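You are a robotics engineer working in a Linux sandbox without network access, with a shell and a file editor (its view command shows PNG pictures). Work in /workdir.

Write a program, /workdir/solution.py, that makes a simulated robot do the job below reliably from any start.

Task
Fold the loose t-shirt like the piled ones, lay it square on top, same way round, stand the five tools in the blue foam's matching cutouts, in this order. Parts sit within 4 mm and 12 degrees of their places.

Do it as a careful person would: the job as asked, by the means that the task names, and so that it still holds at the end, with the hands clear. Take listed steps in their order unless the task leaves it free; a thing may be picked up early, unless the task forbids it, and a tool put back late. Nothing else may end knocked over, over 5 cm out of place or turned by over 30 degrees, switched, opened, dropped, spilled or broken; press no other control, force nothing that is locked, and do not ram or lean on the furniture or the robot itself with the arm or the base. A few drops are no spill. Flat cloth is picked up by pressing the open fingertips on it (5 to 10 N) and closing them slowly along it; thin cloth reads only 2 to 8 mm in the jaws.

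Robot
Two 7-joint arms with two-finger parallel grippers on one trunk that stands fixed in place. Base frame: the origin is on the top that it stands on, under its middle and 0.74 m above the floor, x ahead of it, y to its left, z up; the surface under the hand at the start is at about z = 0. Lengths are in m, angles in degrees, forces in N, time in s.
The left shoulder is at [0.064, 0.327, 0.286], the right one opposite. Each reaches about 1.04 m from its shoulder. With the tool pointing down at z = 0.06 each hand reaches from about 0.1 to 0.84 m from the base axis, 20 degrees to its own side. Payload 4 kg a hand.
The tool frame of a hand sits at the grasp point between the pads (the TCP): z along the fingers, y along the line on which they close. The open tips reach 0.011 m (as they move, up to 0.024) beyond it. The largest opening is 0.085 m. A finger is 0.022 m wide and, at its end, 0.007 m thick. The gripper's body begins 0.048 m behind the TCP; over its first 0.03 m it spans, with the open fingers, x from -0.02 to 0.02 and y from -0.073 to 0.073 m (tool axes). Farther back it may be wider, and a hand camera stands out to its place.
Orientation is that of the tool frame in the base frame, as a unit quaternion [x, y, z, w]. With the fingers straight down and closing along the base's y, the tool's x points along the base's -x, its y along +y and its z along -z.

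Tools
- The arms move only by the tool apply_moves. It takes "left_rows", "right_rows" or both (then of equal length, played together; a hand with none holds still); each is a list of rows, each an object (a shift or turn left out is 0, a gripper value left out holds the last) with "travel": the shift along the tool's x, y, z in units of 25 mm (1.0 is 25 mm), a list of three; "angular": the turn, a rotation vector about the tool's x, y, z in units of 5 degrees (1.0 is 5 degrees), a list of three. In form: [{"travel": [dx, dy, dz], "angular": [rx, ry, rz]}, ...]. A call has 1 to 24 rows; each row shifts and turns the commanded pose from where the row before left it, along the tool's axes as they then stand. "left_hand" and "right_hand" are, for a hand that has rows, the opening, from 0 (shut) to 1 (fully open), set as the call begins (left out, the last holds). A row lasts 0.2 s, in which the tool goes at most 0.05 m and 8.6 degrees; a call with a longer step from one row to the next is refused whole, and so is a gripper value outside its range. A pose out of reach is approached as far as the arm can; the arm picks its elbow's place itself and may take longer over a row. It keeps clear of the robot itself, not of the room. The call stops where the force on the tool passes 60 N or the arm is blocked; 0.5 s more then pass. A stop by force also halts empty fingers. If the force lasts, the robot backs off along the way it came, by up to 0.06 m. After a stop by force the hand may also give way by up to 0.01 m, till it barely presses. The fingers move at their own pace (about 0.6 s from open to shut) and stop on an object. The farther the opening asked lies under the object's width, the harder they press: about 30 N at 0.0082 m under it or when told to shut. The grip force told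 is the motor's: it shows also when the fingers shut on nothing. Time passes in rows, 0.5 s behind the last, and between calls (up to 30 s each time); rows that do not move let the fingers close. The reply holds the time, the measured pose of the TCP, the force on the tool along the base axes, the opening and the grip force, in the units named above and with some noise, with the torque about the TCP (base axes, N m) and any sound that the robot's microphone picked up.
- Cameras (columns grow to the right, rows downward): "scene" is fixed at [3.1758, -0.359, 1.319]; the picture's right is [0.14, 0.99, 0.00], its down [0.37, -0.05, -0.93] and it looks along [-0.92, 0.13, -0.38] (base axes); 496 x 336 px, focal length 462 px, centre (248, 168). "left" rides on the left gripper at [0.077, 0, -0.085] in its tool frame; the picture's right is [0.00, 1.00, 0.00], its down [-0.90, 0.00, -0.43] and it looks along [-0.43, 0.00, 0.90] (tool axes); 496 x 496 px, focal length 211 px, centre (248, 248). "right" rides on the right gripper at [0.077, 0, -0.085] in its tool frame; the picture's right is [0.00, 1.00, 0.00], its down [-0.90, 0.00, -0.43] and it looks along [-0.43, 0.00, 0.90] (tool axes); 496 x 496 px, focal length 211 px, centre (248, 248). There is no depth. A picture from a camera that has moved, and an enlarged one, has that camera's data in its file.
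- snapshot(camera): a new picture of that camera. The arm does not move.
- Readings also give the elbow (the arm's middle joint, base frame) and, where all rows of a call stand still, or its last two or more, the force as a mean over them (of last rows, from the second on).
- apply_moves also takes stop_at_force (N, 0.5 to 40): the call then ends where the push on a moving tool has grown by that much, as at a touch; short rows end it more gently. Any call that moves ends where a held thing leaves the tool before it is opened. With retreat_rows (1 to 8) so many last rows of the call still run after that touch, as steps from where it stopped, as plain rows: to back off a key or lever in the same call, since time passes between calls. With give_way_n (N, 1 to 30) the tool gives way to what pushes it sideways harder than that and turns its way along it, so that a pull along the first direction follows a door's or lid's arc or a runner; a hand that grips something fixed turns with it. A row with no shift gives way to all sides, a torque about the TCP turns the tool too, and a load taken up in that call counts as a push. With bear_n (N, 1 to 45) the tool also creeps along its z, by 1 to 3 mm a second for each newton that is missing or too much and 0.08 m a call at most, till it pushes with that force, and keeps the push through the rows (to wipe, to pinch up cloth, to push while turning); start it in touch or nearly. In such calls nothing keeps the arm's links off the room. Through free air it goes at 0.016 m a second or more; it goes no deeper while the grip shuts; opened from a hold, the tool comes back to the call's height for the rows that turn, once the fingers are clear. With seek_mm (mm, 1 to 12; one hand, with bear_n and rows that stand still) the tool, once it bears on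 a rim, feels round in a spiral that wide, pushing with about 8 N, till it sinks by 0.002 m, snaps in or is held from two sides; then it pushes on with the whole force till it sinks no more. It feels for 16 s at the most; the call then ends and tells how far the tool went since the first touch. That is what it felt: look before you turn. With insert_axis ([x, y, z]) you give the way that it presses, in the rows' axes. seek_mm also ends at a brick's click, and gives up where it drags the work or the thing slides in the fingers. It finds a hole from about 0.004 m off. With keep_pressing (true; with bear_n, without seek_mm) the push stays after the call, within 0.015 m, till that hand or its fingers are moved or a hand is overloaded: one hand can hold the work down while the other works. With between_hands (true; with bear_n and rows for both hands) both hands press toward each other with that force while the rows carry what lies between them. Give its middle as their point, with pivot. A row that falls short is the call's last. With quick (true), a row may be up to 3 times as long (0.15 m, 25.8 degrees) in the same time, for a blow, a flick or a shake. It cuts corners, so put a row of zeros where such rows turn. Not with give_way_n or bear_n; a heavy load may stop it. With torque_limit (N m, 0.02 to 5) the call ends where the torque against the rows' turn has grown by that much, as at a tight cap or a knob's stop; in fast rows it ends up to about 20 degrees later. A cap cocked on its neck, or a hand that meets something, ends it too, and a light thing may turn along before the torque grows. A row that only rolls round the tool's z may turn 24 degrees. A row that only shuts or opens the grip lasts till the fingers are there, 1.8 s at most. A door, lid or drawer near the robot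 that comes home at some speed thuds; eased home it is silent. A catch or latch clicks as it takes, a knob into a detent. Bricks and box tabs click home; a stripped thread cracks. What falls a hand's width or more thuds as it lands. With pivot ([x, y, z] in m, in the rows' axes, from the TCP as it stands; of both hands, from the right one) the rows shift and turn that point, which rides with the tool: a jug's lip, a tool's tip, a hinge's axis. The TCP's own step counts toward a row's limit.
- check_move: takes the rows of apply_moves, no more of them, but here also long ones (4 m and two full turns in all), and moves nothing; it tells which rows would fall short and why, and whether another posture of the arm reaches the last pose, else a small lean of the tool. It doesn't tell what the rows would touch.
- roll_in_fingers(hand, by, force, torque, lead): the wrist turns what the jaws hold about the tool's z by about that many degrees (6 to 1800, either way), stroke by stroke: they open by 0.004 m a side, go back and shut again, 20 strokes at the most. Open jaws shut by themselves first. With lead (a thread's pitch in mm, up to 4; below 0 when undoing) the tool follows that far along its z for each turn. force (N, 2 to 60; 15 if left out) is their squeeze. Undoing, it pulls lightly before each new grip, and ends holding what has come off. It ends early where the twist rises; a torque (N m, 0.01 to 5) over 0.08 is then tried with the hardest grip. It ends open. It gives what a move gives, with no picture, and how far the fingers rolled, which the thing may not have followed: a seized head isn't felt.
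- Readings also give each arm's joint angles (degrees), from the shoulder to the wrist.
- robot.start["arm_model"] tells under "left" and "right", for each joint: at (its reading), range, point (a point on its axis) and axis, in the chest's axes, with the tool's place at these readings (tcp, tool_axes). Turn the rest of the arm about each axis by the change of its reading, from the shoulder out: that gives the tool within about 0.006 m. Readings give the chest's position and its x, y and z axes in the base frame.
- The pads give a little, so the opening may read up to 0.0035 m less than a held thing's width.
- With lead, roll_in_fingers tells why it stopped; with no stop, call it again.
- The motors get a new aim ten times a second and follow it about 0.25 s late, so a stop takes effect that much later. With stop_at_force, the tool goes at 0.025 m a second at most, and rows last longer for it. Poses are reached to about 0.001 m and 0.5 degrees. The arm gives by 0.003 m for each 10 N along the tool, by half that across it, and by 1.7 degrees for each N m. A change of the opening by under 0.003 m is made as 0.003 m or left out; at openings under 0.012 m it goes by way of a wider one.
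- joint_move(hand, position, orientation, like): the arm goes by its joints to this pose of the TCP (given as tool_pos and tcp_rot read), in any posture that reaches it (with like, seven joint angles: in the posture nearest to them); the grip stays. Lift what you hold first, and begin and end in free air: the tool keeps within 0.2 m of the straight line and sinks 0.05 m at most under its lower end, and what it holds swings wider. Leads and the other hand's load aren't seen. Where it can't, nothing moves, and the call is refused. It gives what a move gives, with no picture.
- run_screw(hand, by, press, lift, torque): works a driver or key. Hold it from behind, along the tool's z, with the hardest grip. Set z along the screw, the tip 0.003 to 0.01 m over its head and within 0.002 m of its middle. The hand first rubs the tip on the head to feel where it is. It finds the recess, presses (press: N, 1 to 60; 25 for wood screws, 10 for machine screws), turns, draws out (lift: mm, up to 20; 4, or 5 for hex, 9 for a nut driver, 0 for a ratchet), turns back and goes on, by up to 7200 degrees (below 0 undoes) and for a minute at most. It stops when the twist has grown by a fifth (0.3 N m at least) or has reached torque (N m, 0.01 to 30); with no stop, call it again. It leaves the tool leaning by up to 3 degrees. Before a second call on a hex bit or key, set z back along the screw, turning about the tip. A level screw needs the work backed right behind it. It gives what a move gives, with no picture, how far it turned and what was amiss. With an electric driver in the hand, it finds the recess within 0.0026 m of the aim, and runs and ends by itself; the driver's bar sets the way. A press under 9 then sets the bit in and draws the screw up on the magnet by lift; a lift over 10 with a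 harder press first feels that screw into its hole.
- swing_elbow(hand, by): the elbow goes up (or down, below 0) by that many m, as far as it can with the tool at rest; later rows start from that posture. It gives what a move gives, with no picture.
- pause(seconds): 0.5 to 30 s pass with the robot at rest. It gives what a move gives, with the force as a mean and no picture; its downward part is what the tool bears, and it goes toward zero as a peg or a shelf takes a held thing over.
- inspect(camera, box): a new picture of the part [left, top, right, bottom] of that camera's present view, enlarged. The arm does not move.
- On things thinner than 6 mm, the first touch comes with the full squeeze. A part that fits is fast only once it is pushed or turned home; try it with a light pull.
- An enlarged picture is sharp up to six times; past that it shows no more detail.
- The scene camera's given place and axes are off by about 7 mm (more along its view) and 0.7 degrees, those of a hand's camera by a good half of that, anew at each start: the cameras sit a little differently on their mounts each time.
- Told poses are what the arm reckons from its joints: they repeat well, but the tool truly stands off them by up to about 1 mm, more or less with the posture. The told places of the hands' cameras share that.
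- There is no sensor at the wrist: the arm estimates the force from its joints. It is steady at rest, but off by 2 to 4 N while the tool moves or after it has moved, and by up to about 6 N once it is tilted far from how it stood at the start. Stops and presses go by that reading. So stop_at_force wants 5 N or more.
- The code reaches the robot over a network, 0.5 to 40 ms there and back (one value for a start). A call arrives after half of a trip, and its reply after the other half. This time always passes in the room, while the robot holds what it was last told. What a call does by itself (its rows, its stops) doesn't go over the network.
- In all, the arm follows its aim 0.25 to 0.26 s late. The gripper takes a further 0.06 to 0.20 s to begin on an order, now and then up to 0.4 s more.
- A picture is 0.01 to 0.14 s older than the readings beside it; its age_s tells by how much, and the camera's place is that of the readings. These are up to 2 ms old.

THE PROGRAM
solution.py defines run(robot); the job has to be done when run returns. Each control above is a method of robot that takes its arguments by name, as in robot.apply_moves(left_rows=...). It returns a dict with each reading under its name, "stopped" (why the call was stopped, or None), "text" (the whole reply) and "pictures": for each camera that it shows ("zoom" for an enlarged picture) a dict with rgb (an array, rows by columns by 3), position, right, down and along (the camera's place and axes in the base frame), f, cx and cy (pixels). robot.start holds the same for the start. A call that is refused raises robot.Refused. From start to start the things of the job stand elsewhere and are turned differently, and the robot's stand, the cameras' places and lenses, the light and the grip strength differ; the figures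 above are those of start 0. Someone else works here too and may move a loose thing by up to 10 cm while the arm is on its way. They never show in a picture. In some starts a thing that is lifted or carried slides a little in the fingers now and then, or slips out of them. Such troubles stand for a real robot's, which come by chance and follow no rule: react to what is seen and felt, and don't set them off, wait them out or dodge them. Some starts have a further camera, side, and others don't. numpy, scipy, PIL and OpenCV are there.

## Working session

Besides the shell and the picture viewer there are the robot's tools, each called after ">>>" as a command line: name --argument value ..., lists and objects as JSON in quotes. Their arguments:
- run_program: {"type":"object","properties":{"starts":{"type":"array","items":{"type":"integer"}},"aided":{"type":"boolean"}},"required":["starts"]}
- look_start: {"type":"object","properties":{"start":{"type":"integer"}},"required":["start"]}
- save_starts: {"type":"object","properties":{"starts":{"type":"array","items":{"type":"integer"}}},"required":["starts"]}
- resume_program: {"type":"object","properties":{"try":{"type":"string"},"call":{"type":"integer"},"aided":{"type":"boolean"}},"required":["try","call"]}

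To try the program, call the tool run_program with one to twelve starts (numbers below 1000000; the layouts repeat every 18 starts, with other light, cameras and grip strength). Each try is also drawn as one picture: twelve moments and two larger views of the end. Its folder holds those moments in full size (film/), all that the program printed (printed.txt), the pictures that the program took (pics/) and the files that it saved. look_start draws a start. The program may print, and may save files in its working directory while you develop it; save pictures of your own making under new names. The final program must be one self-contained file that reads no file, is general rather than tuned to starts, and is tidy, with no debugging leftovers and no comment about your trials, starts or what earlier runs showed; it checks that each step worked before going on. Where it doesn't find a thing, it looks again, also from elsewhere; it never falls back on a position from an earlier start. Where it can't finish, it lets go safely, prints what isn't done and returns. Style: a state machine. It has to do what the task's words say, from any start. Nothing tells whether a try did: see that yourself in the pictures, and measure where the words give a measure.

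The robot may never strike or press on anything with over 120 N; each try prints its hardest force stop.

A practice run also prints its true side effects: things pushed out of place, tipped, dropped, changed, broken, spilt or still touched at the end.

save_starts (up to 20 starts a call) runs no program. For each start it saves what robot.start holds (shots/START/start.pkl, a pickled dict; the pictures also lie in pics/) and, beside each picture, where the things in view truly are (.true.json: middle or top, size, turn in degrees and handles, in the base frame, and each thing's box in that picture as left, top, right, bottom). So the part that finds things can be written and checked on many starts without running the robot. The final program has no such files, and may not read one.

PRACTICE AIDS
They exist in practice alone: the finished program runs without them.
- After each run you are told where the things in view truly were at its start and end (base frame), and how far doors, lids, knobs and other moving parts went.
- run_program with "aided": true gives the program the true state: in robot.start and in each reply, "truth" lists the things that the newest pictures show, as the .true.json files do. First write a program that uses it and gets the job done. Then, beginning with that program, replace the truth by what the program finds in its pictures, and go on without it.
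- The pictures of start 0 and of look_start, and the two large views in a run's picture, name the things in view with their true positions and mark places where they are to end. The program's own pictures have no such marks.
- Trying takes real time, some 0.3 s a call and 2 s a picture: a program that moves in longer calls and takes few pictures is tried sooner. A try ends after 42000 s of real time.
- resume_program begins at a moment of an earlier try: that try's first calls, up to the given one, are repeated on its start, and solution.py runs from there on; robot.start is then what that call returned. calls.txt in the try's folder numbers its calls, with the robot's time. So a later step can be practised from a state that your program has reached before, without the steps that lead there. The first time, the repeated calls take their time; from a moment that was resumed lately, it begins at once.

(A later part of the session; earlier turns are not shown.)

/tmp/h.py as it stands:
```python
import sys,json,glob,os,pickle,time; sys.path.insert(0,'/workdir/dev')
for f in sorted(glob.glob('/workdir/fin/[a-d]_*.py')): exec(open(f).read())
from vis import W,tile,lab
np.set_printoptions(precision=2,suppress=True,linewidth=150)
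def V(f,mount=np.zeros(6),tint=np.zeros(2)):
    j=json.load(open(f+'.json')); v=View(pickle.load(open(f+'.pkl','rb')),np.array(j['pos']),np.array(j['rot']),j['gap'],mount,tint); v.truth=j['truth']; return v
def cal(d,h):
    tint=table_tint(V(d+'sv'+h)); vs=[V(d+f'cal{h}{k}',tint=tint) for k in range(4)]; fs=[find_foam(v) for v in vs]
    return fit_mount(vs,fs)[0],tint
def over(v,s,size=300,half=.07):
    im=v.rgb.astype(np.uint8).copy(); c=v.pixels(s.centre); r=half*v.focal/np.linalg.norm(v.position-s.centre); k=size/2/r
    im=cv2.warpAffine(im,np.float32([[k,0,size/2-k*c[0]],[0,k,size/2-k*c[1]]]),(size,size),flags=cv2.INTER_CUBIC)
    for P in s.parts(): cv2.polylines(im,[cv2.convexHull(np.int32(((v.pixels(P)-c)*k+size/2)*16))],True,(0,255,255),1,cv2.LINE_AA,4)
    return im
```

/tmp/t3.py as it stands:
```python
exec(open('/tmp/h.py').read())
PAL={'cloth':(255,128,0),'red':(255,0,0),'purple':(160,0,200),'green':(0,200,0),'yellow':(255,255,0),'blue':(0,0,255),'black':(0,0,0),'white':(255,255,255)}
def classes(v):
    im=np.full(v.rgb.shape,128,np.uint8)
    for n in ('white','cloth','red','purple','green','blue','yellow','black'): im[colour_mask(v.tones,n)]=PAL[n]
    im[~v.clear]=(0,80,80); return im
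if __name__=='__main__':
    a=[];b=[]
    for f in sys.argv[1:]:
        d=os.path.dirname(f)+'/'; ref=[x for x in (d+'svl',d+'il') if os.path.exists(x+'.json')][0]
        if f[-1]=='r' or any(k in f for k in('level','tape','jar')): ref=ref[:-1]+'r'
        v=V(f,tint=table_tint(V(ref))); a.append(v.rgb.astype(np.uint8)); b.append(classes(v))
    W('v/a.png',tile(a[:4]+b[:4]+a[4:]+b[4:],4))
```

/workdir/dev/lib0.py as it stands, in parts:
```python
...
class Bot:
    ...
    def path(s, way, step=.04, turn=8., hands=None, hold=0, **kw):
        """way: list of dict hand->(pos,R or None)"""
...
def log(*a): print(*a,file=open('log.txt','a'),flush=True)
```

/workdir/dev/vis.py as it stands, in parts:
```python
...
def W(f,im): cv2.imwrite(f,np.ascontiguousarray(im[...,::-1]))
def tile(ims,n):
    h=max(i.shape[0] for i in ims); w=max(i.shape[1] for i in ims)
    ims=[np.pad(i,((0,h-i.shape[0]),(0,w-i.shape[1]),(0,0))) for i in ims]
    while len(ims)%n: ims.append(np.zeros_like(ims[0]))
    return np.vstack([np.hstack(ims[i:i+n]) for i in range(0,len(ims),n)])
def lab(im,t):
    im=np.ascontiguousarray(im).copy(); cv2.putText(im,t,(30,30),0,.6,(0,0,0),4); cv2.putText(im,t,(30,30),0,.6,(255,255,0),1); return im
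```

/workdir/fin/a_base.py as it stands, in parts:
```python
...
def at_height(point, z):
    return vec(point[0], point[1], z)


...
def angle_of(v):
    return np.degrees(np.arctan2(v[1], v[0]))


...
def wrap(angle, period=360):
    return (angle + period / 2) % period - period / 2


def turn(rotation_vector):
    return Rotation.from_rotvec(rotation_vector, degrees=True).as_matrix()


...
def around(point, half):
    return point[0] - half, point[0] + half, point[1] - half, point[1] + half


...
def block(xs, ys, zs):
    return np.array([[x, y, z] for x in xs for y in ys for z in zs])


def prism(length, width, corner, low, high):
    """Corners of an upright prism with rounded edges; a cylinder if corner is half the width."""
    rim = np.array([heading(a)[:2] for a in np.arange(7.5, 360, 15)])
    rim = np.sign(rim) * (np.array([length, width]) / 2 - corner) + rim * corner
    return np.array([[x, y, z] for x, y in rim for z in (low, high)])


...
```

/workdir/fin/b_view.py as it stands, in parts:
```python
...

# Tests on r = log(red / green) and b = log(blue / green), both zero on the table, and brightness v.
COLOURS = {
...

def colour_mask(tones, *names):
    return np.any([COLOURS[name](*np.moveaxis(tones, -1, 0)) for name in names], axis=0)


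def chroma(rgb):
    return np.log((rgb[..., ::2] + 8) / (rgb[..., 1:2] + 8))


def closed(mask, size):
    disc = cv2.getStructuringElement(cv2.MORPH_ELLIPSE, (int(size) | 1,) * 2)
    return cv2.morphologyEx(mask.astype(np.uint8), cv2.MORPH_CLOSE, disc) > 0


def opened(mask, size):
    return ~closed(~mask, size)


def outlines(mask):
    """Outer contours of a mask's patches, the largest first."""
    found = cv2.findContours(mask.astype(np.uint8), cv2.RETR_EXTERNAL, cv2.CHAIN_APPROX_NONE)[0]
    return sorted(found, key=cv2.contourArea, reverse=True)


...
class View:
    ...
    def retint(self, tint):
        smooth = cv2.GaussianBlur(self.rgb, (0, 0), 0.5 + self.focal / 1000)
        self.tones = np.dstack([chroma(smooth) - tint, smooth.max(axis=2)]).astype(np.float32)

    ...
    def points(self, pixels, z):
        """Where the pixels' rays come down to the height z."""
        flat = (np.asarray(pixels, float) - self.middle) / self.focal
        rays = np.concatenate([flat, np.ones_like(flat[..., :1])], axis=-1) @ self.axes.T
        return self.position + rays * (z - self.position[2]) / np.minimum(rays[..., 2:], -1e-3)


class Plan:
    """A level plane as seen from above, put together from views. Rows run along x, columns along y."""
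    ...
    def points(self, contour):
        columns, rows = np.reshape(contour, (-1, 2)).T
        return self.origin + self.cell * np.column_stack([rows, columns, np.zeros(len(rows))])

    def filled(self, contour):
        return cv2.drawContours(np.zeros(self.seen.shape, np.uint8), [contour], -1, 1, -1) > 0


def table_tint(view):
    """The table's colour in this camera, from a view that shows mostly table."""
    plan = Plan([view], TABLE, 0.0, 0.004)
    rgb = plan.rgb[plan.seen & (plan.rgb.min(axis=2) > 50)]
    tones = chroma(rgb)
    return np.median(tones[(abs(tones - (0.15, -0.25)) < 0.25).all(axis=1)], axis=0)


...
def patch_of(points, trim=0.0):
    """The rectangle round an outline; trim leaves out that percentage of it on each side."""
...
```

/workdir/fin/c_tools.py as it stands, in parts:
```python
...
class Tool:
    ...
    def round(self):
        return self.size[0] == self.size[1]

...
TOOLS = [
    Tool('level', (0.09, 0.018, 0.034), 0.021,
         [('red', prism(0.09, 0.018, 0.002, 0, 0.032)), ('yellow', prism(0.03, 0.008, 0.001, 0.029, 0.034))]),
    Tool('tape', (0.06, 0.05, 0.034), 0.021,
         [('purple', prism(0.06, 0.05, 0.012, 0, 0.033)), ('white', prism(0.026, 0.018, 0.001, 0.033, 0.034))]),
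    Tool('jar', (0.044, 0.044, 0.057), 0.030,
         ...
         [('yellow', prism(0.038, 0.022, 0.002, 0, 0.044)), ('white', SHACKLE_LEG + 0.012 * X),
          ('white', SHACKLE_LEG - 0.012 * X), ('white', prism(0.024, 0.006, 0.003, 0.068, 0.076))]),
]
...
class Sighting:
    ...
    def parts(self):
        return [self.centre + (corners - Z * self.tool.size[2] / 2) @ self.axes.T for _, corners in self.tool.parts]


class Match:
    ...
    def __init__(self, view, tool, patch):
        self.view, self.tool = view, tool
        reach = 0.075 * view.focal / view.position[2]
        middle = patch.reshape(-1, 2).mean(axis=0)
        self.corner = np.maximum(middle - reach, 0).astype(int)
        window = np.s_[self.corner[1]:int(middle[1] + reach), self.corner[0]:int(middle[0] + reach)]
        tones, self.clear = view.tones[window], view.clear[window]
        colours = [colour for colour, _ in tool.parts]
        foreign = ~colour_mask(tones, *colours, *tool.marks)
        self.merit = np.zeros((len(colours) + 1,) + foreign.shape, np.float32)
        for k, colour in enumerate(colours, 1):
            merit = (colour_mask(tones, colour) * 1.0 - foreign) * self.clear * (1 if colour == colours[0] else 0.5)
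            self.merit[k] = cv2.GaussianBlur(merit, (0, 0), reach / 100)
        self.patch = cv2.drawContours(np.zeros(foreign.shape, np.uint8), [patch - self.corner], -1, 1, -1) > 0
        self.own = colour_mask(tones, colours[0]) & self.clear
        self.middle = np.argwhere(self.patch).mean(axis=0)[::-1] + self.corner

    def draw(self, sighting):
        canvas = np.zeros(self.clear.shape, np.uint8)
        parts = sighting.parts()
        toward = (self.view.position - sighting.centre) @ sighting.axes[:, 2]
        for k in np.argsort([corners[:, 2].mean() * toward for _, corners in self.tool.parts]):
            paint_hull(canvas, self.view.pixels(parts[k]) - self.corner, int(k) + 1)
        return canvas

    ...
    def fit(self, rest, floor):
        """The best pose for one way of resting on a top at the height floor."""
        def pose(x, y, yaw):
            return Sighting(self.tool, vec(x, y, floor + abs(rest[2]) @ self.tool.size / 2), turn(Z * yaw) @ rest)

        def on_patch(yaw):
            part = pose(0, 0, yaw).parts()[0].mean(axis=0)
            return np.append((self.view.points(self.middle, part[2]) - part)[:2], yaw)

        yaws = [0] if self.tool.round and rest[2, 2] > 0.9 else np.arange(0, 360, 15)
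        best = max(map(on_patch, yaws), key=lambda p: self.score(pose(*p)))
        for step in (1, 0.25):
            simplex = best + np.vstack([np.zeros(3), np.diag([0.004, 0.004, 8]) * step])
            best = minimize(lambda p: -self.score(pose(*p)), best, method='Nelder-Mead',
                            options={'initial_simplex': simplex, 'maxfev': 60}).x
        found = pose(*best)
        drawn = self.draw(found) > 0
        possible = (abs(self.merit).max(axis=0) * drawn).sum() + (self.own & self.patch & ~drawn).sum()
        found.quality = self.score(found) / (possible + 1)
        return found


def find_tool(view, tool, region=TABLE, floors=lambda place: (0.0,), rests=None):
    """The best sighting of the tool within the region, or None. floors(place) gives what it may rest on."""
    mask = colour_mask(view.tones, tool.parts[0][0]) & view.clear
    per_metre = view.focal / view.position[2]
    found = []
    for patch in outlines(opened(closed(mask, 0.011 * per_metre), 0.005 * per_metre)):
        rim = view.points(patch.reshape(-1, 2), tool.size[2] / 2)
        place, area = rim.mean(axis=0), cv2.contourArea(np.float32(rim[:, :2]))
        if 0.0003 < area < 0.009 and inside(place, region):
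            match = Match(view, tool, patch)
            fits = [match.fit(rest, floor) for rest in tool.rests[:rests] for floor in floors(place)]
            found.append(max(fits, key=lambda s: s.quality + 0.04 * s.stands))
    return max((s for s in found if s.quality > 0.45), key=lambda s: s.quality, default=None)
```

View /workdir/v/a.png

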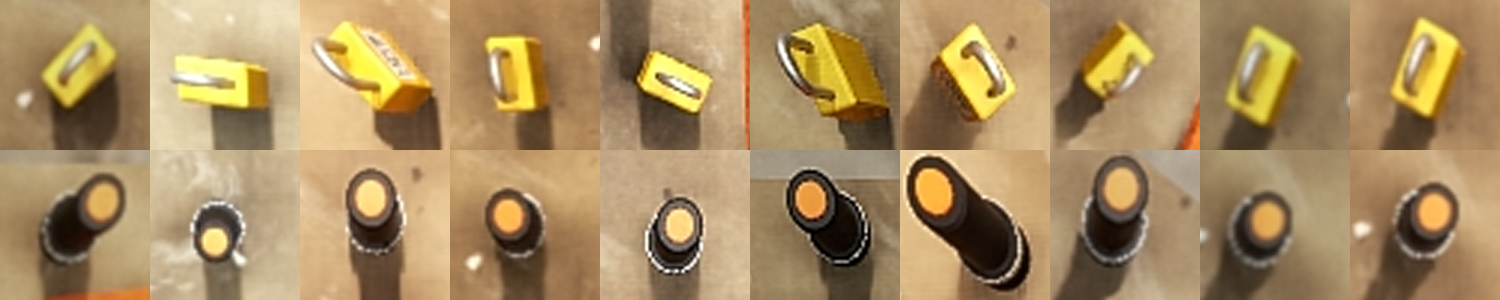

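```bash
cd /workdir; python3 - <<'E'
s=open('fin/b_view.py').read()
a=s.index('# Tests on r'); b=s.index('def colour_mask')
s=s[:a]+'''# Tests on r = log(red / green) and b = log(blue / green), which are 0 on the table,
# and on the brightness v, which is 1 there.
COLOURS = {
    'cloth': lambda r, b, v: (r - b / 2 > 0.3) & (r + b / 5 > 0) & (r > 0.08) & (b < 0.02),
    'red': lambda r, b, v: (r > 0.3) & (b > -0.32) & (b < 0.3) & (v > 0.4),
    'purple': lambda r, b, v: (r > 0.04) & (b > 0.27) & (r + b > 0.45),
    'green': lambda r, b, v: (r < -0.3) & (b < 0.22),
    'yellow': lambda r, b, v: (b < -0.36) & (r + b / 5 < 0) & (r > -0.35) & (v > 0.35),
    'blue': lambda r, b, v: (r < -0.25) & (b > 0.35),
    'black': lambda r, b, v: (v < 0.33 + 1.2 * np.clip(b, 0, 0.18)) & (r < 0.5) & (r > -0.3),
    'white': lambda r, b, v: (b > 0.09) & (b < 0.42) & (abs(r + 0.08) < 0.16) & (v > 0.45),
}


'''+s[b:]
s=s.replace("np.dstack([chroma(smooth) - tint, smooth.max(axis=2)])","np.dstack([chroma(smooth) - tint[:2], smooth.max(axis=2) / tint[2]])")
s=s.replace('''    """The table's colour in this camera, from a view that shows mostly table."""''','''    """The table's colour and brightness in this camera, from a view that shows mostly table."""''')
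s=s.replace('''    tones = chroma(rgb)
    return np.median(tones[(abs(tones - (0.15, -0.25)) < 0.25).all(axis=1)], axis=0)''','''    tones = np.column_stack([chroma(rgb), rgb.max(axis=1)])
    return np.median(tones[(abs(tones[:, :2] - (0.15, -0.25)) < 0.25).all(axis=1)], axis=0)''')
open('fin/b_view.py','w').write(s)
h=open('/tmp/h.py').read().replace("tint=np.zeros(2)","tint=np.array([0,0,1.])"); open('/tmp/h.py','w').write(h)
E
python3 /tmp/t3.py runs/011_start1/svl runs/011_start13/svl runs/013_start43/il runs/011_start14/svl runs/011_start1/padlock0_zoom runs/011_start13/penlight0_zoom runs/011_start14/padlock0_above runs/011_start1/penlight0_above; python3 -c "
import cv2; im=cv2.imread('/workdir/v/a.png'); cv2.imwrite('/workdir/v/a.png',cv2.resize(im,None,fx=.75,fy=.75,interpolation=cv2.INTER_AREA))"
```

```text
(no output)
```

View /workdir/v/a.png

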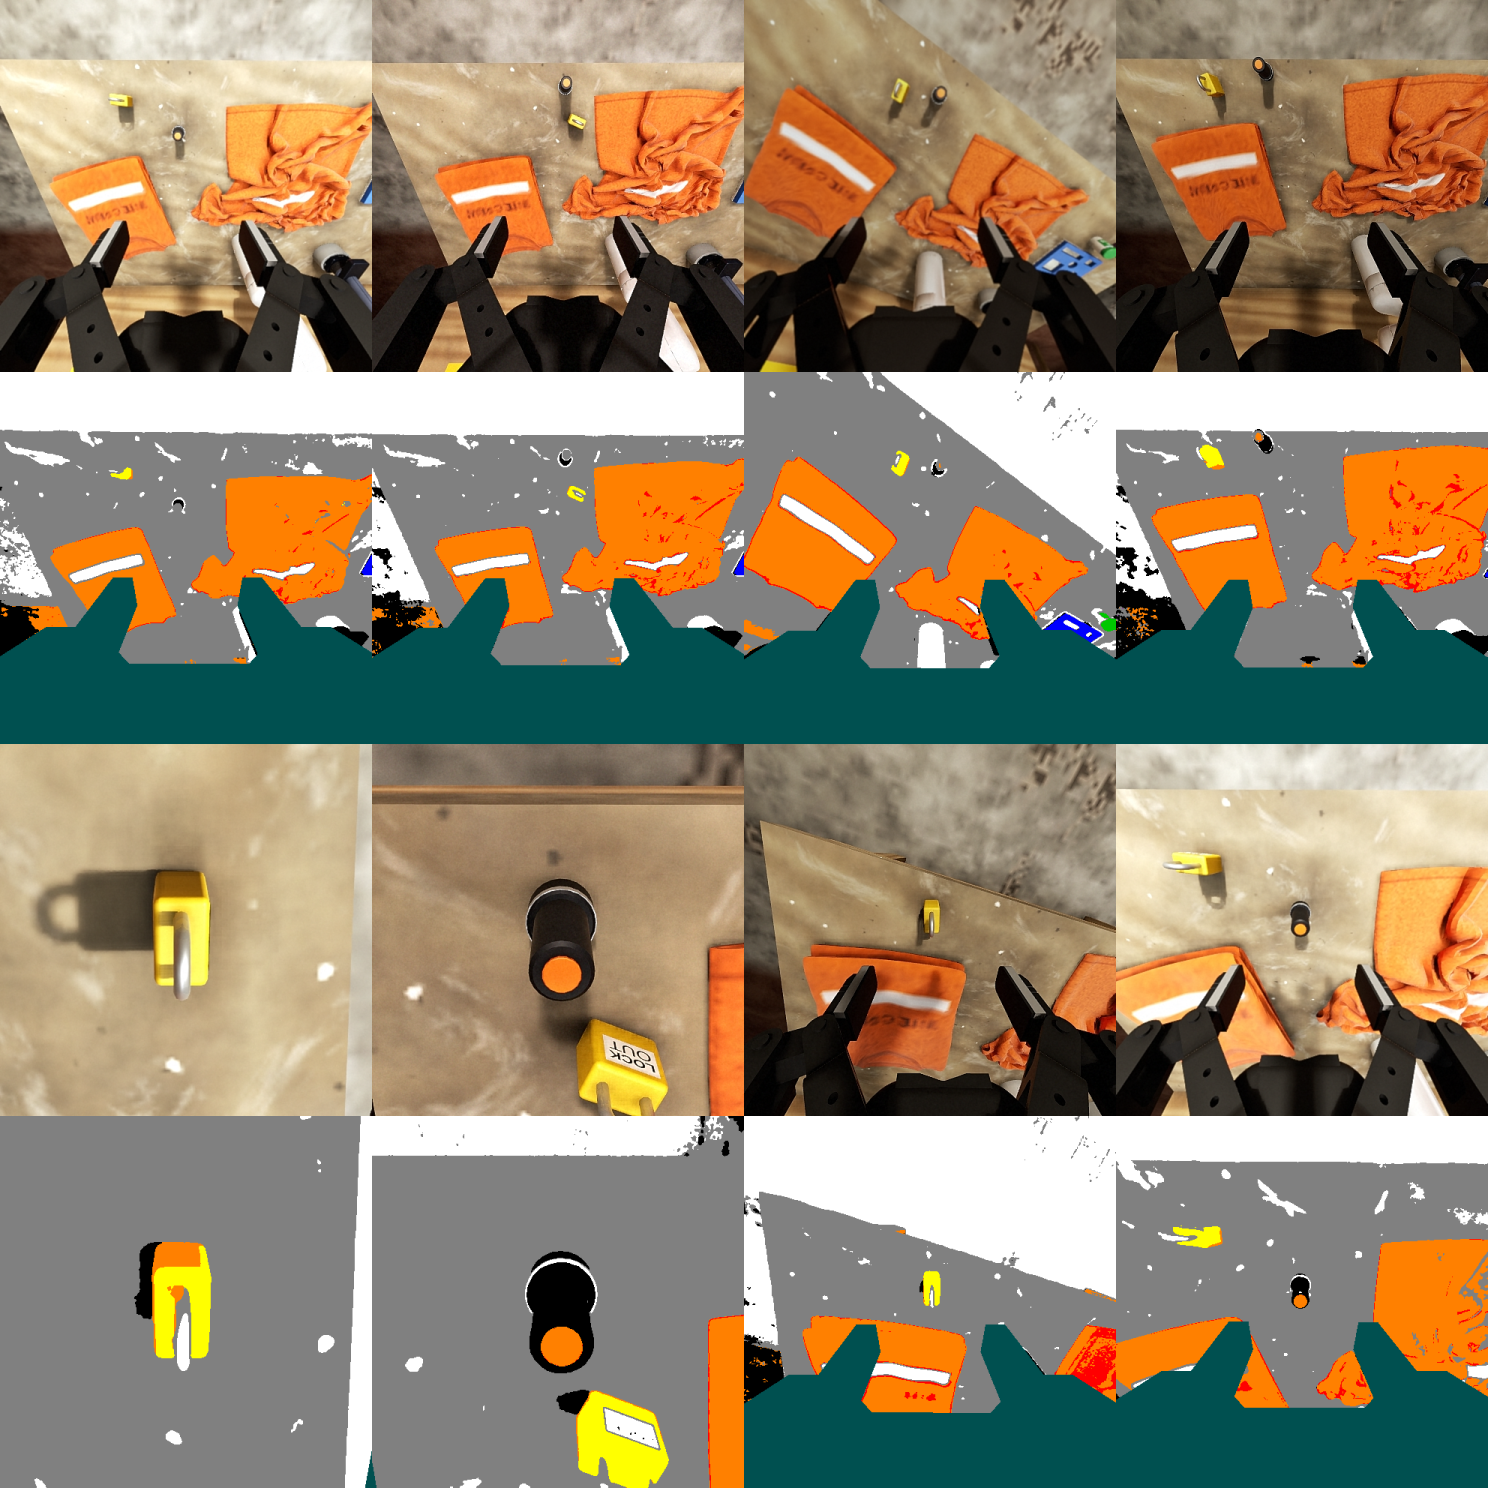

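```bash
cd /workdir; python3 - <<'E'
s=open('fin/c_tools.py').read()
s=s.replace("prism(0.06, 0.05, 0.012, 0, 0.033)","prism(0.06, 0.05, 0.016, 0, 0.033)")
s=s.replace("('white', prism(0.024, 0.006, 0.003, 0.068, 0.076))]),","('white', prism(0.024, 0.006, 0.003, 0.068, 0.076))],\n         ('cloth',)),")
s=s.replace('''        for k, colour in enumerate(colours, 1):
            merit = (colour_mask(tones, colour) * 1.0 - foreign) * self.clear * (1 if colour == colours[0] else 0.5)
''','''        self.own = colour_mask(tones, colours[0]) & self.clear
        for k, colour in enumerate(colours, 1):
            merit = self.own - 1.0 * foreign if colour == colours[0] else 0.5 * colour_mask(tones, colour) - 0.25 * self.own
            merit = merit * self.clear
''')
s=s.replace("        self.own = colour_mask(tones, colours[0]) & self.clear\n        self.middle","        self.middle")
s=s.replace('''    mask = colour_mask(view.tones, tool.parts[0][0]) & view.clear
    per_metre = view.focal / view.position[2]
''','''    per_metre = view.focal / view.position[2]
    cloth = opened(closed(colour_mask(view.tones, 'cloth'), 0.008 * per_metre), 0.03 * per_metre)
    mask = colour_mask(view.tones, tool.parts[0][0]) & view.clear & ~cloth
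''')
open('fin/c_tools.py','w').write(s)
E
cat > /tmp/t2.py <<'E'
exec(open('/tmp/h.py').read())
ims=[]
for s in (0,1,7,13,14,3):
    d=f'runs/011_start{s}/'; m,t=cal(d,'r')
    for tool in TOOLS:
        mm,tt=(m,t) if tool.name in('level','tape','jar') else (np.zeros(6),table_tint(V(d+'svl')))
        print(s,tool.name,end=': ')
        for kind in ('zoom','above','open','done'):
            if not os.path.exists(d+tool.name+'0_'+kind+'.pkl'): continue
            v=V(d+tool.name+'0_'+kind,mm,tt); t0=time.time(); f=find_tool(v,tool,floors=lambda p:(.008,) if kind=='done' else (0,)); T=[x for x in v.truth if tool.name in x['name']]
            if f is None or not T: print(kind,f and f.quality,len(T),end=' | '); continue
            print(kind,((f.centre-T[0]['centre'])*1000).round(1)[:2],'' if tool.round else round(wrap(angle_of(f.axes[:,0])-T[0]['yaw'],180),1),round(f.quality,2),'' if f.stands else 'LYING',round(time.time()-t0,1),end=' | ')
            if kind in('zoom','done') and s in(1,13,14): ims.append(lab(over(v,f,240),f'{s}'))
        print()
W('v/a.png',tile(ims,6))
E
python3 /tmp/t2.py
```

```text
0 level: zoom [-0.8 -0.1] 0.0 0.95  0.8 | above [-0.7  0.2] -0.9 0.87  0.1 | open [-0.9 -0.3] 0.1 0.9  0.3 | done [-1.5 -3.6] -0.8 0.66  0.2 | 
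0 tape: zoom [-1.9 -0.2] 0.5 0.84  0.7 | above [-2.  -0.1] -0.8 0.9  0.2 | open [-2.4 -1. ] -0.4 0.79  0.2 | done [-1.1  0.3] 0.6 0.85  0.1 | 
0 jar: zoom [-0.5  0.2]  0.93  0.4 | above [-0.2  0.1]  0.93  0.1 | open [-1.3 -0.1]  0.92  0.1 | done [-1.  -0.5]  0.92  0.0 | 
0 penlight: zoom [ 2.  -1.6]  0.93  0.3 | above [-248.3 -370.2]  0.66 LYING 0.1 | open [ 0.2 -2.1]  0.84  0.1 | done [ 4.7 -1.3]  0.76 LYING 0.1 | 
0 padlock: zoom [ 1.5 -3.6] -0.4 0.84  0.6 | above [ 1.8 -3.2] 0.0 0.73  0.2 | open [ 1.2 -3.7] 3.1 0.76  0.2 | done None 1 | 
1 level: zoom [-0.1  0. ] -0.3 0.95  0.6 | above [-0.2  0.2] 0.7 0.91  0.2 | open [-1.7 -2. ] -0.2 0.91  0.2 | done [ 0.8 -2.6] 0.7 0.79  0.2 | 
1 tape: zoom [-0.4  2.2] -0.6 0.91  0.8 | above [-1.   1.9] 0.9 0.9  0.3 | open [-2.1  3.2] -0.4 0.83  0.8 | done [ 0.3 -1.5] -1.0 0.87  0.3 | 
1 jar: zoom [0.2 0.9]  0.86  0.4 | above [-0.2  0.8]  0.84  0.1 | open [-2.6  1.1]  0.81  0.2 | done [0.7 0.3]  0.85  0.1 | 
1 penlight: zoom [-6.2  3.4]  0.96  0.5 | above [-6.4  3.1]  0.75  0.1 | open [-8.3  2.7]  0.93  0.2 | done [-6.6  3.5]  0.68  0.2 | 
1 padlock: zoom [-2.9 -4.3] 0.3 0.79  1.0 | above None 1 | open None 1 | done [1.9 5.7] 0.6 0.71 LYING 0.2 | 
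7 level: zoom [ 1.9 -0.9] 0.1 0.96  0.6 | above [ 1.7 -0.5] 1.0 0.91  0.1 | open [ 2.  -1.2] -0.0 0.96  0.3 | done [ 1.9 -0.4] 0.4 0.88  0.1 | 
7 tape: zoom [ 1.5 -0.6] -0.1 0.84  0.8 | above [ 1.5 -1.3] -0.3 0.89  0.3 | open [ 2.5 -1.6] 0.8 0.81  0.4 | done [ 2.1 -1. ] 0.5 0.9  0.2 | 
7 jar: zoom [1.7 0.2]  0.87  0.3 | above [1.3 0.1]  0.86  0.1 | open [ 2.8 -0.8]  0.79  0.1 | done [ 2.8 -0.3]  0.82  0.0 | 
7 penlight: zoom [0.2 3.9]  0.97  0.3 | above [-276.4  401.2]  0.84 LYING 0.1 | open [-2.4  3. ]  0.91  0.1 | done [-0.6  3.4]  0.78  0.2 | 
7 padlock: zoom [-0.1  4.6] 0.1 0.87  0.6 | above [-0.1  4.6] 0.9 0.75  0.1 | open [-0.5  3.8] 0.6 0.65  0.2 | done [2.8 7.6] 1.5 0.47  0.1 | 
13 level: zoom [0.3 0.2] 0.3 0.97  0.6 | above [-0.   0.5] 0.4 0.93  0.2 | open [-0.1 -0.3] 0.2 0.97  0.4 | done [-0.  -1.5] -0.1 0.68  0.2 | 
13 tape: zoom [0.4 0.8] 0.2 0.89  1.0 | above [0.6 0.1] 2.9 0.89  0.4 | open [ 0.8 -0.6] 1.3 0.8  0.8 | done [ 0.2 -0.4] 1.9 0.83  0.3 | 
13 jar: zoom [0.6 0.6]  0.91  0.5 | above [0.6 0.4]  0.92  0.1 | open [0.9 0.5]  0.92  0.2 | done [ 1. -0.]  0.91  0.1 | 
13 penlight: zoom [-3.6 -0.6]  0.91  0.5 | above [-3.6 -1. ]  0.71  0.1 | open [-4.7 -0.8]  0.74  0.2 | done [-3.2 -0.7]  0.56  0.3 | 
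13 padlock: zoom [-0.  -4.4] 0.3 0.77  1.0 | above [-0.  -4.3] -1.1 0.69  0.2 | open [ 1.1 -5.4] 4.8 0.79  0.3 | done None 1 | 
14 level: zoom [ 0.5 -0.9] 0.3 0.97  1.0 | above [ 0.3 -1.2] 0.1 0.95  0.3 | open [-0.1 -1.7] 0.1 0.93  0.6 | done [0.7 0.2] -1.0 0.65  0.2 | 
14 tape: zoom [ 0.5 -0.2] 0.4 0.89  0.9 | above [-0.2  0.1] 0.4 0.88  0.2 | open [-1.2  0.8] 0.8 0.79  0.3 | done [0.4 0.1] 0.6 0.84  0.3 | 
14 jar: zoom [ 0.5 -0.7]  0.93  0.5 | above [ 0.2 -0.8]  0.96  0.1 | open [-0.4 -0.5]  0.96  0.2 | done [ 0.6 -0.3]  0.93  0.1 | 
14 penlight: zoom [-4.1 -3.2]  0.94  0.5 | above [-3.9 -3.1]  0.96  0.2 | open [-12.   -3.9]  0.76  0.2 | done [-283.   393.7]  0.88 LYING 0.2 | 
14 padlock: zoom [-2.2 -4.5] -0.3 0.88  0.6 | above [-1.8 -4.5] -0.5 0.79  0.1 | open [-5.5 -6.1] 1.7 0.79  0.2 | done [-4.   9.8] 0.8 0.59  0.1 | 
3 level: zoom [0.6 0.7] -0.5 0.93  0.7 | above [0.2 0.8] -0.5 0.74  0.2 | open [-0.1  1.3] -0.5 0.74  0.7 | done [ 1.  -2.3] 0.4 0.68  0.3 | 
3 tape: zoom [0.8 0.2] -0.3 0.93  1.0 | above [ 0.2 -0.4] 0.3 0.89  0.3 | open [ 1.1 -0.4] 2.0 0.86  0.3 | done [0.8 0.6] -0.8 0.85  0.3 | 
3 jar: zoom [0.1 0.1]  0.94  0.3 | above [ 0.2 -0.9]  0.92  0.1 | open [3.5 1.1]  0.87 LYING 0.1 | done None 1 | 
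3 penlight: 
3 padlock: 
```

View /workdir/v/a.png

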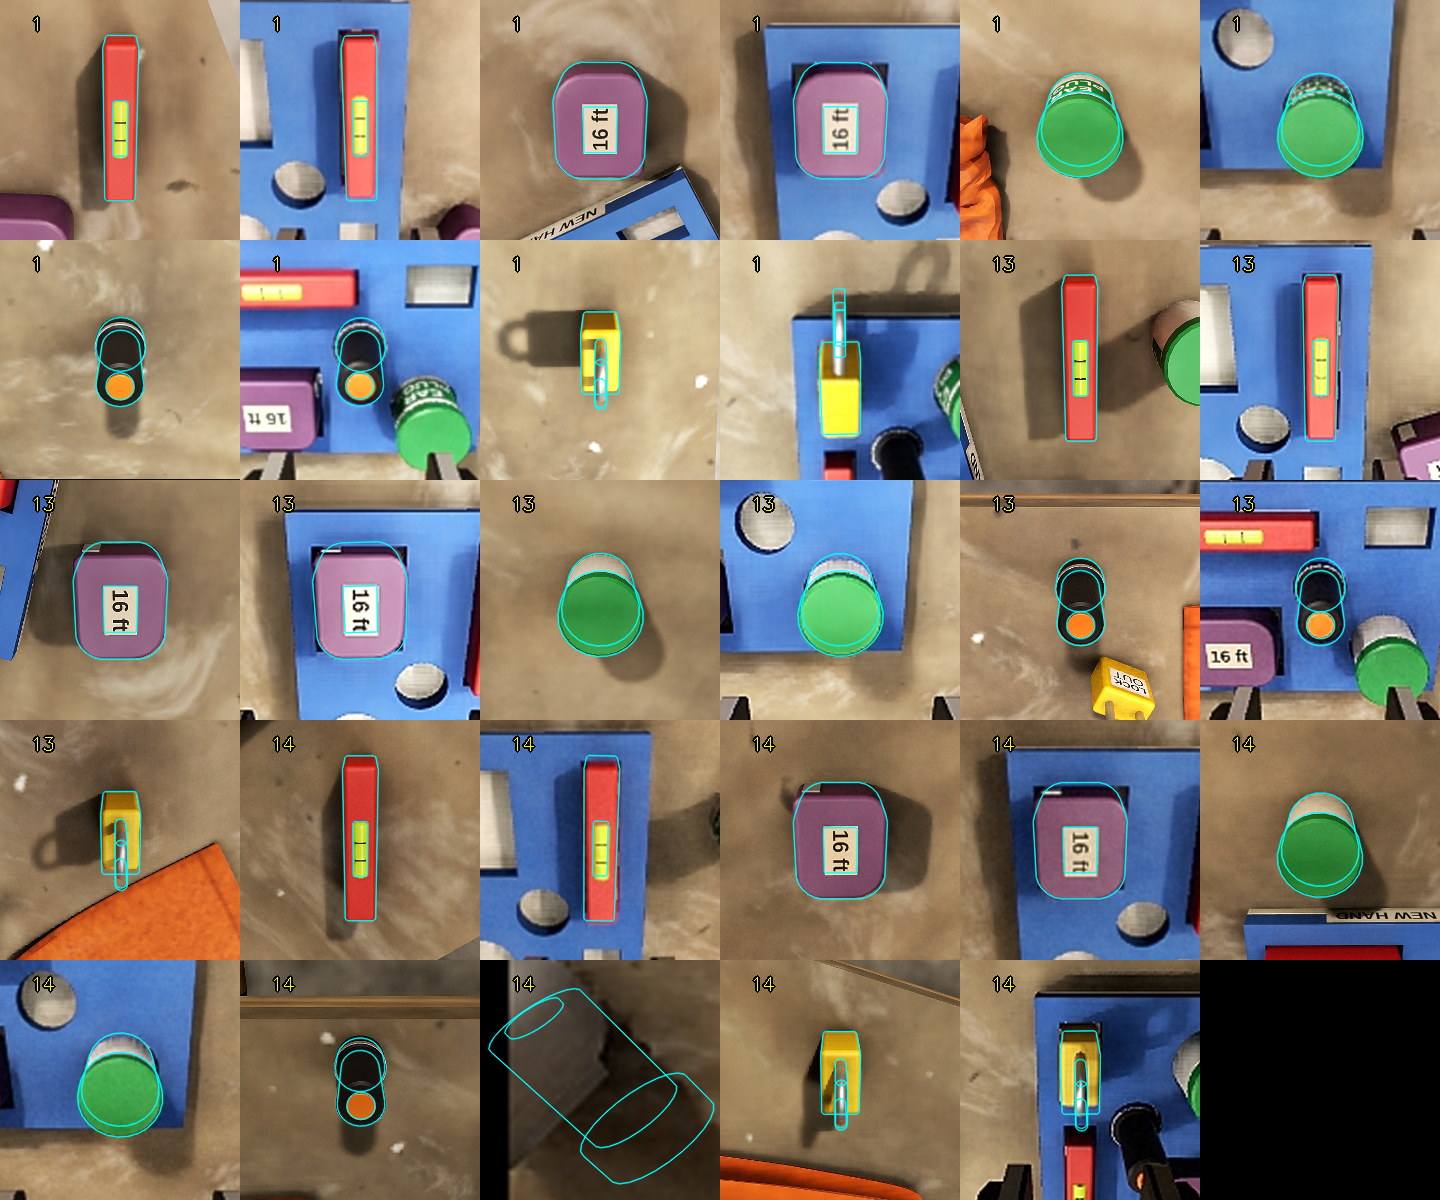

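```bash
cd /workdir; python3 - <<'E'
s=open('fin/b_view.py').read()
s=s.replace("'yellow': lambda r, b, v: (b < -0.36) & (r + b / 5 < 0) & (r > -0.35) & (v > 0.35),","'yellow': lambda r, b, v: (b < -0.36) & (r < np.maximum(-b / 5, -b / 2 - 0.2)) & (r > -0.35) & (v > 0.3),")
open('fin/b_view.py','w').write(s)
s=open('fin/c_tools.py').read()
s=s.replace('''        drawn = self.draw(found) > 0
        possible = (abs(self.merit).max(axis=0) * drawn).sum() + (self.own & self.patch & ~drawn).sum()
''','''        canvas = self.draw(found)
        possible = self.weights[canvas[self.clear]].sum() + (self.own & self.patch & (canvas == 0)).sum()
''')
s=s.replace('''        self.merit = np.zeros(''','''        self.weights = np.array([0] + [1 if colour == colours[0] else 0.5 for colour in colours])
        self.merit = np.zeros(''')
open('fin/c_tools.py','w').write(s)
E
python3 /tmp/t2.py | grep -E "padlock|penlight|jar"
cat > /tmp/t5.py <<'E'
exec(open('/tmp/h.py').read())
ims=[]
for s in (0,1,7,13,14):
    d=f'runs/011_start{s}/'; t=table_tint(V(d+'svl'))
    vs=[V(d+f'call{k}',tint=t) for k in range(4)]
    # calibrate on truth of the two free cutouts is not possible; use tools' truth as the reference
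    v=V(d+'pile',tint=t); T=sorted([x for x in v.truth if 'folded' in x['name']],key=lambda x:-x['centre'][2])[0]
    P=Plan([v],around(T['centre'],.27),.039); m=closed(P.mask('cloth','red'),5); o=outlines(m)[0]; R=patch_of(P.points(o),1)
    w=opened(P.mask('white')&P.filled(o),5); S=patch_of(P.points(outlines(w)[0]),2)
    a=wrap(T['yaw']-90,180); Q=turn(Z*a); c=at_height(T['centre'],0)
    pts=(P.points(o)-c)@Q
    print(s,T['size'],'outline',(R.centre-c)@Q*1000,round(wrap(R.yaw-a,180),1),round(R.length*1000),round(R.width*1000),'stripe',(S.centre-c)@Q*1000,round(wrap(S.yaw-a-90,180),1),round(S.length*1000),round(S.width*1000),'x',pts[:,0].min().round(3),pts[:,0].max().round(3),'y',pts[:,1].min().round(3),pts[:,1].max().round(3))
    im=P.rgb.astype(np.uint8).copy()
    for x in v.truth:
        if 'folded' in x['name']:
            C=block((-.143,.143),(-.186,.186),(0,))[[0,1,3,2]]@turn(Z*x['yaw']).T+x['centre']; cv2.polylines(im,[np.int32((C-P.origin)[:,1::-1]*1000)],True,(0,255,255),1)
    ims.append(im[::-1,::-1])
W('v/a.png',tile(ims,3))
E
python3 /tmp/t5.py
```

```text
0 jar: zoom [-0.5  0.2]  0.9  0.4 | above [-0.2  0.1]  0.89  0.1 | open [-1.3 -0.1]  0.89  0.1 | done [-1.  -0.5]  0.9  0.1 | 
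0 penlight: zoom [ 2.  -1.6]  0.75  0.3 | above [-248.3 -370.2]  0.51 LYING 0.1 | open [ 0.2 -2.1]  0.69  0.1 | done [ 4.7 -1.3]  0.69 LYING 0.2 | 
0 padlock: zoom [ 1.5 -3.6] -0.4 0.78  0.7 | above [ 1.8 -3.1] 0.1 0.72  0.1 | open [ 1.6 -3.2] 0.6 0.71  0.2 | done None 1 | 
1 jar: zoom [0.2 0.9]  0.84  0.3 | above [-0.2  0.8]  0.85  0.1 | open [-2.6  1.1]  0.79  0.1 | done [0.7 0.3]  0.85  0.1 | 
1 penlight: zoom [-6.2  3.4]  0.81  0.3 | above [-6.4  3.1]  0.59  0.1 | open [-8.3  2.7]  0.8  0.1 | done [-6.6  3.5]  0.56  0.1 | 
1 padlock: zoom [-2.9 -4. ] 0.3 0.76  0.6 | above None 1 | open [-2.  -6.1] -0.5 0.47  0.3 | done [1.9 6.9] 0.6 0.66 LYING 0.1 | 
7 jar: zoom [1.7 0.2]  0.85  0.3 | above [1.3 0.1]  0.86  0.0 | open [ 2.8 -0.8]  0.76  0.1 | done [ 2.8 -0.3]  0.83  0.0 | 
7 penlight: zoom [0.2 3.9]  0.83  0.3 | above [-276.4  401.2]  0.77 LYING 0.1 | open [-2.4  3. ]  0.78  0.1 | done [-0.6  3.4]  0.67  0.1 | 
7 padlock: zoom [-0.1  4.7] 0.2 0.81  0.6 | above [-0.1  4.6] 0.9 0.76  0.1 | open [-0.5  3.8] 0.2 0.62  0.2 | done [1.8 7.2] 6.0 0.45  0.1 | 
13 jar: zoom [0.6 0.6]  0.89  0.3 | above [0.6 0.4]  0.89  0.1 | open [0.9 0.5]  0.88  0.1 | done [ 1. -0.]  0.89  0.1 | 
13 penlight: zoom [-3.6 -0.6]  0.75  0.3 | above [-3.6 -1. ]  0.58  0.1 | open [-4.7 -0.8]  0.63  0.1 | done [-3.2 -0.7]  0.46  0.1 | 
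13 padlock: zoom [ 0.1 -4.1] -0.0 0.71  0.6 | above [-0.1 -4.5] -1.1 0.69  0.1 | open [ 1.  -5.6] 4.9 0.62  0.2 | done None 1 | 
14 jar: zoom [ 0.5 -0.7]  0.9  0.4 | above [ 0.2 -0.8]  0.92  0.1 | open [-0.4 -0.5]  0.92  0.1 | done [ 0.6 -0.3]  0.9  0.1 | 
14 penlight: zoom [-4.1 -3.2]  0.86  0.4 | above [-3.9 -3.1]  0.82  0.1 | open [-12.   -3.9]  0.75  0.1 | done [-3.8 -3.8]  0.65  0.2 | 
14 padlock: zoom [-2.2 -4.4] -0.6 0.83  0.8 | above [-1.6 -4.4] 1.3 0.79  0.1 | open [-4.7 -5.9] 1.2 0.79  0.2 | done [-4.   8.4] 1.8 0.59  0.1 | 
3 jar: zoom [0.1 0.1]  0.9  0.4 | above [ 0.2 -0.9]  0.87  0.1 | open [3.5 1.1]  0.85 LYING 0.1 | done None 1 | 
3 penlight: 
3 padlock: 
0 [0.286, 0.372, 0.02] outline [10.95 -0.58  0.  ] -1.4 353 283 stripe [98.41 -1.5   0.  ] -0.3 229 33 x -0.166 0.19 y -0.141 0.144
1 [0.286, 0.372, 0.02] outline [8.05 8.61 0.  ] -0.1 357 279 stripe [92.55  8.6   0.  ] 0.2 227 32 x -0.172 0.187 y -0.131 0.149
7 [0.286, 0.372, 0.02] outline [10.43  9.64  0.  ] 0.3 359 287 stripe [94.48  6.44  0.  ] 0.0 229 33 x -0.172 0.19 y -0.135 0.153
13 [0.286, 0.372, 0.02] outline [7.6 2.2 0. ] 0.1 351 277 stripe [90.36  1.29  0.  ] 0.1 224 32 x -0.17 0.183 y -0.138 0.141
14 [0.286, 0.372, 0.02] outline [ 4.19 -2.85  0.  ] -0.6 359 286 stripe [92.84 -2.6   0.  ] -0.3 231 32 x -0.177 0.185 y -0.145 0.142
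```

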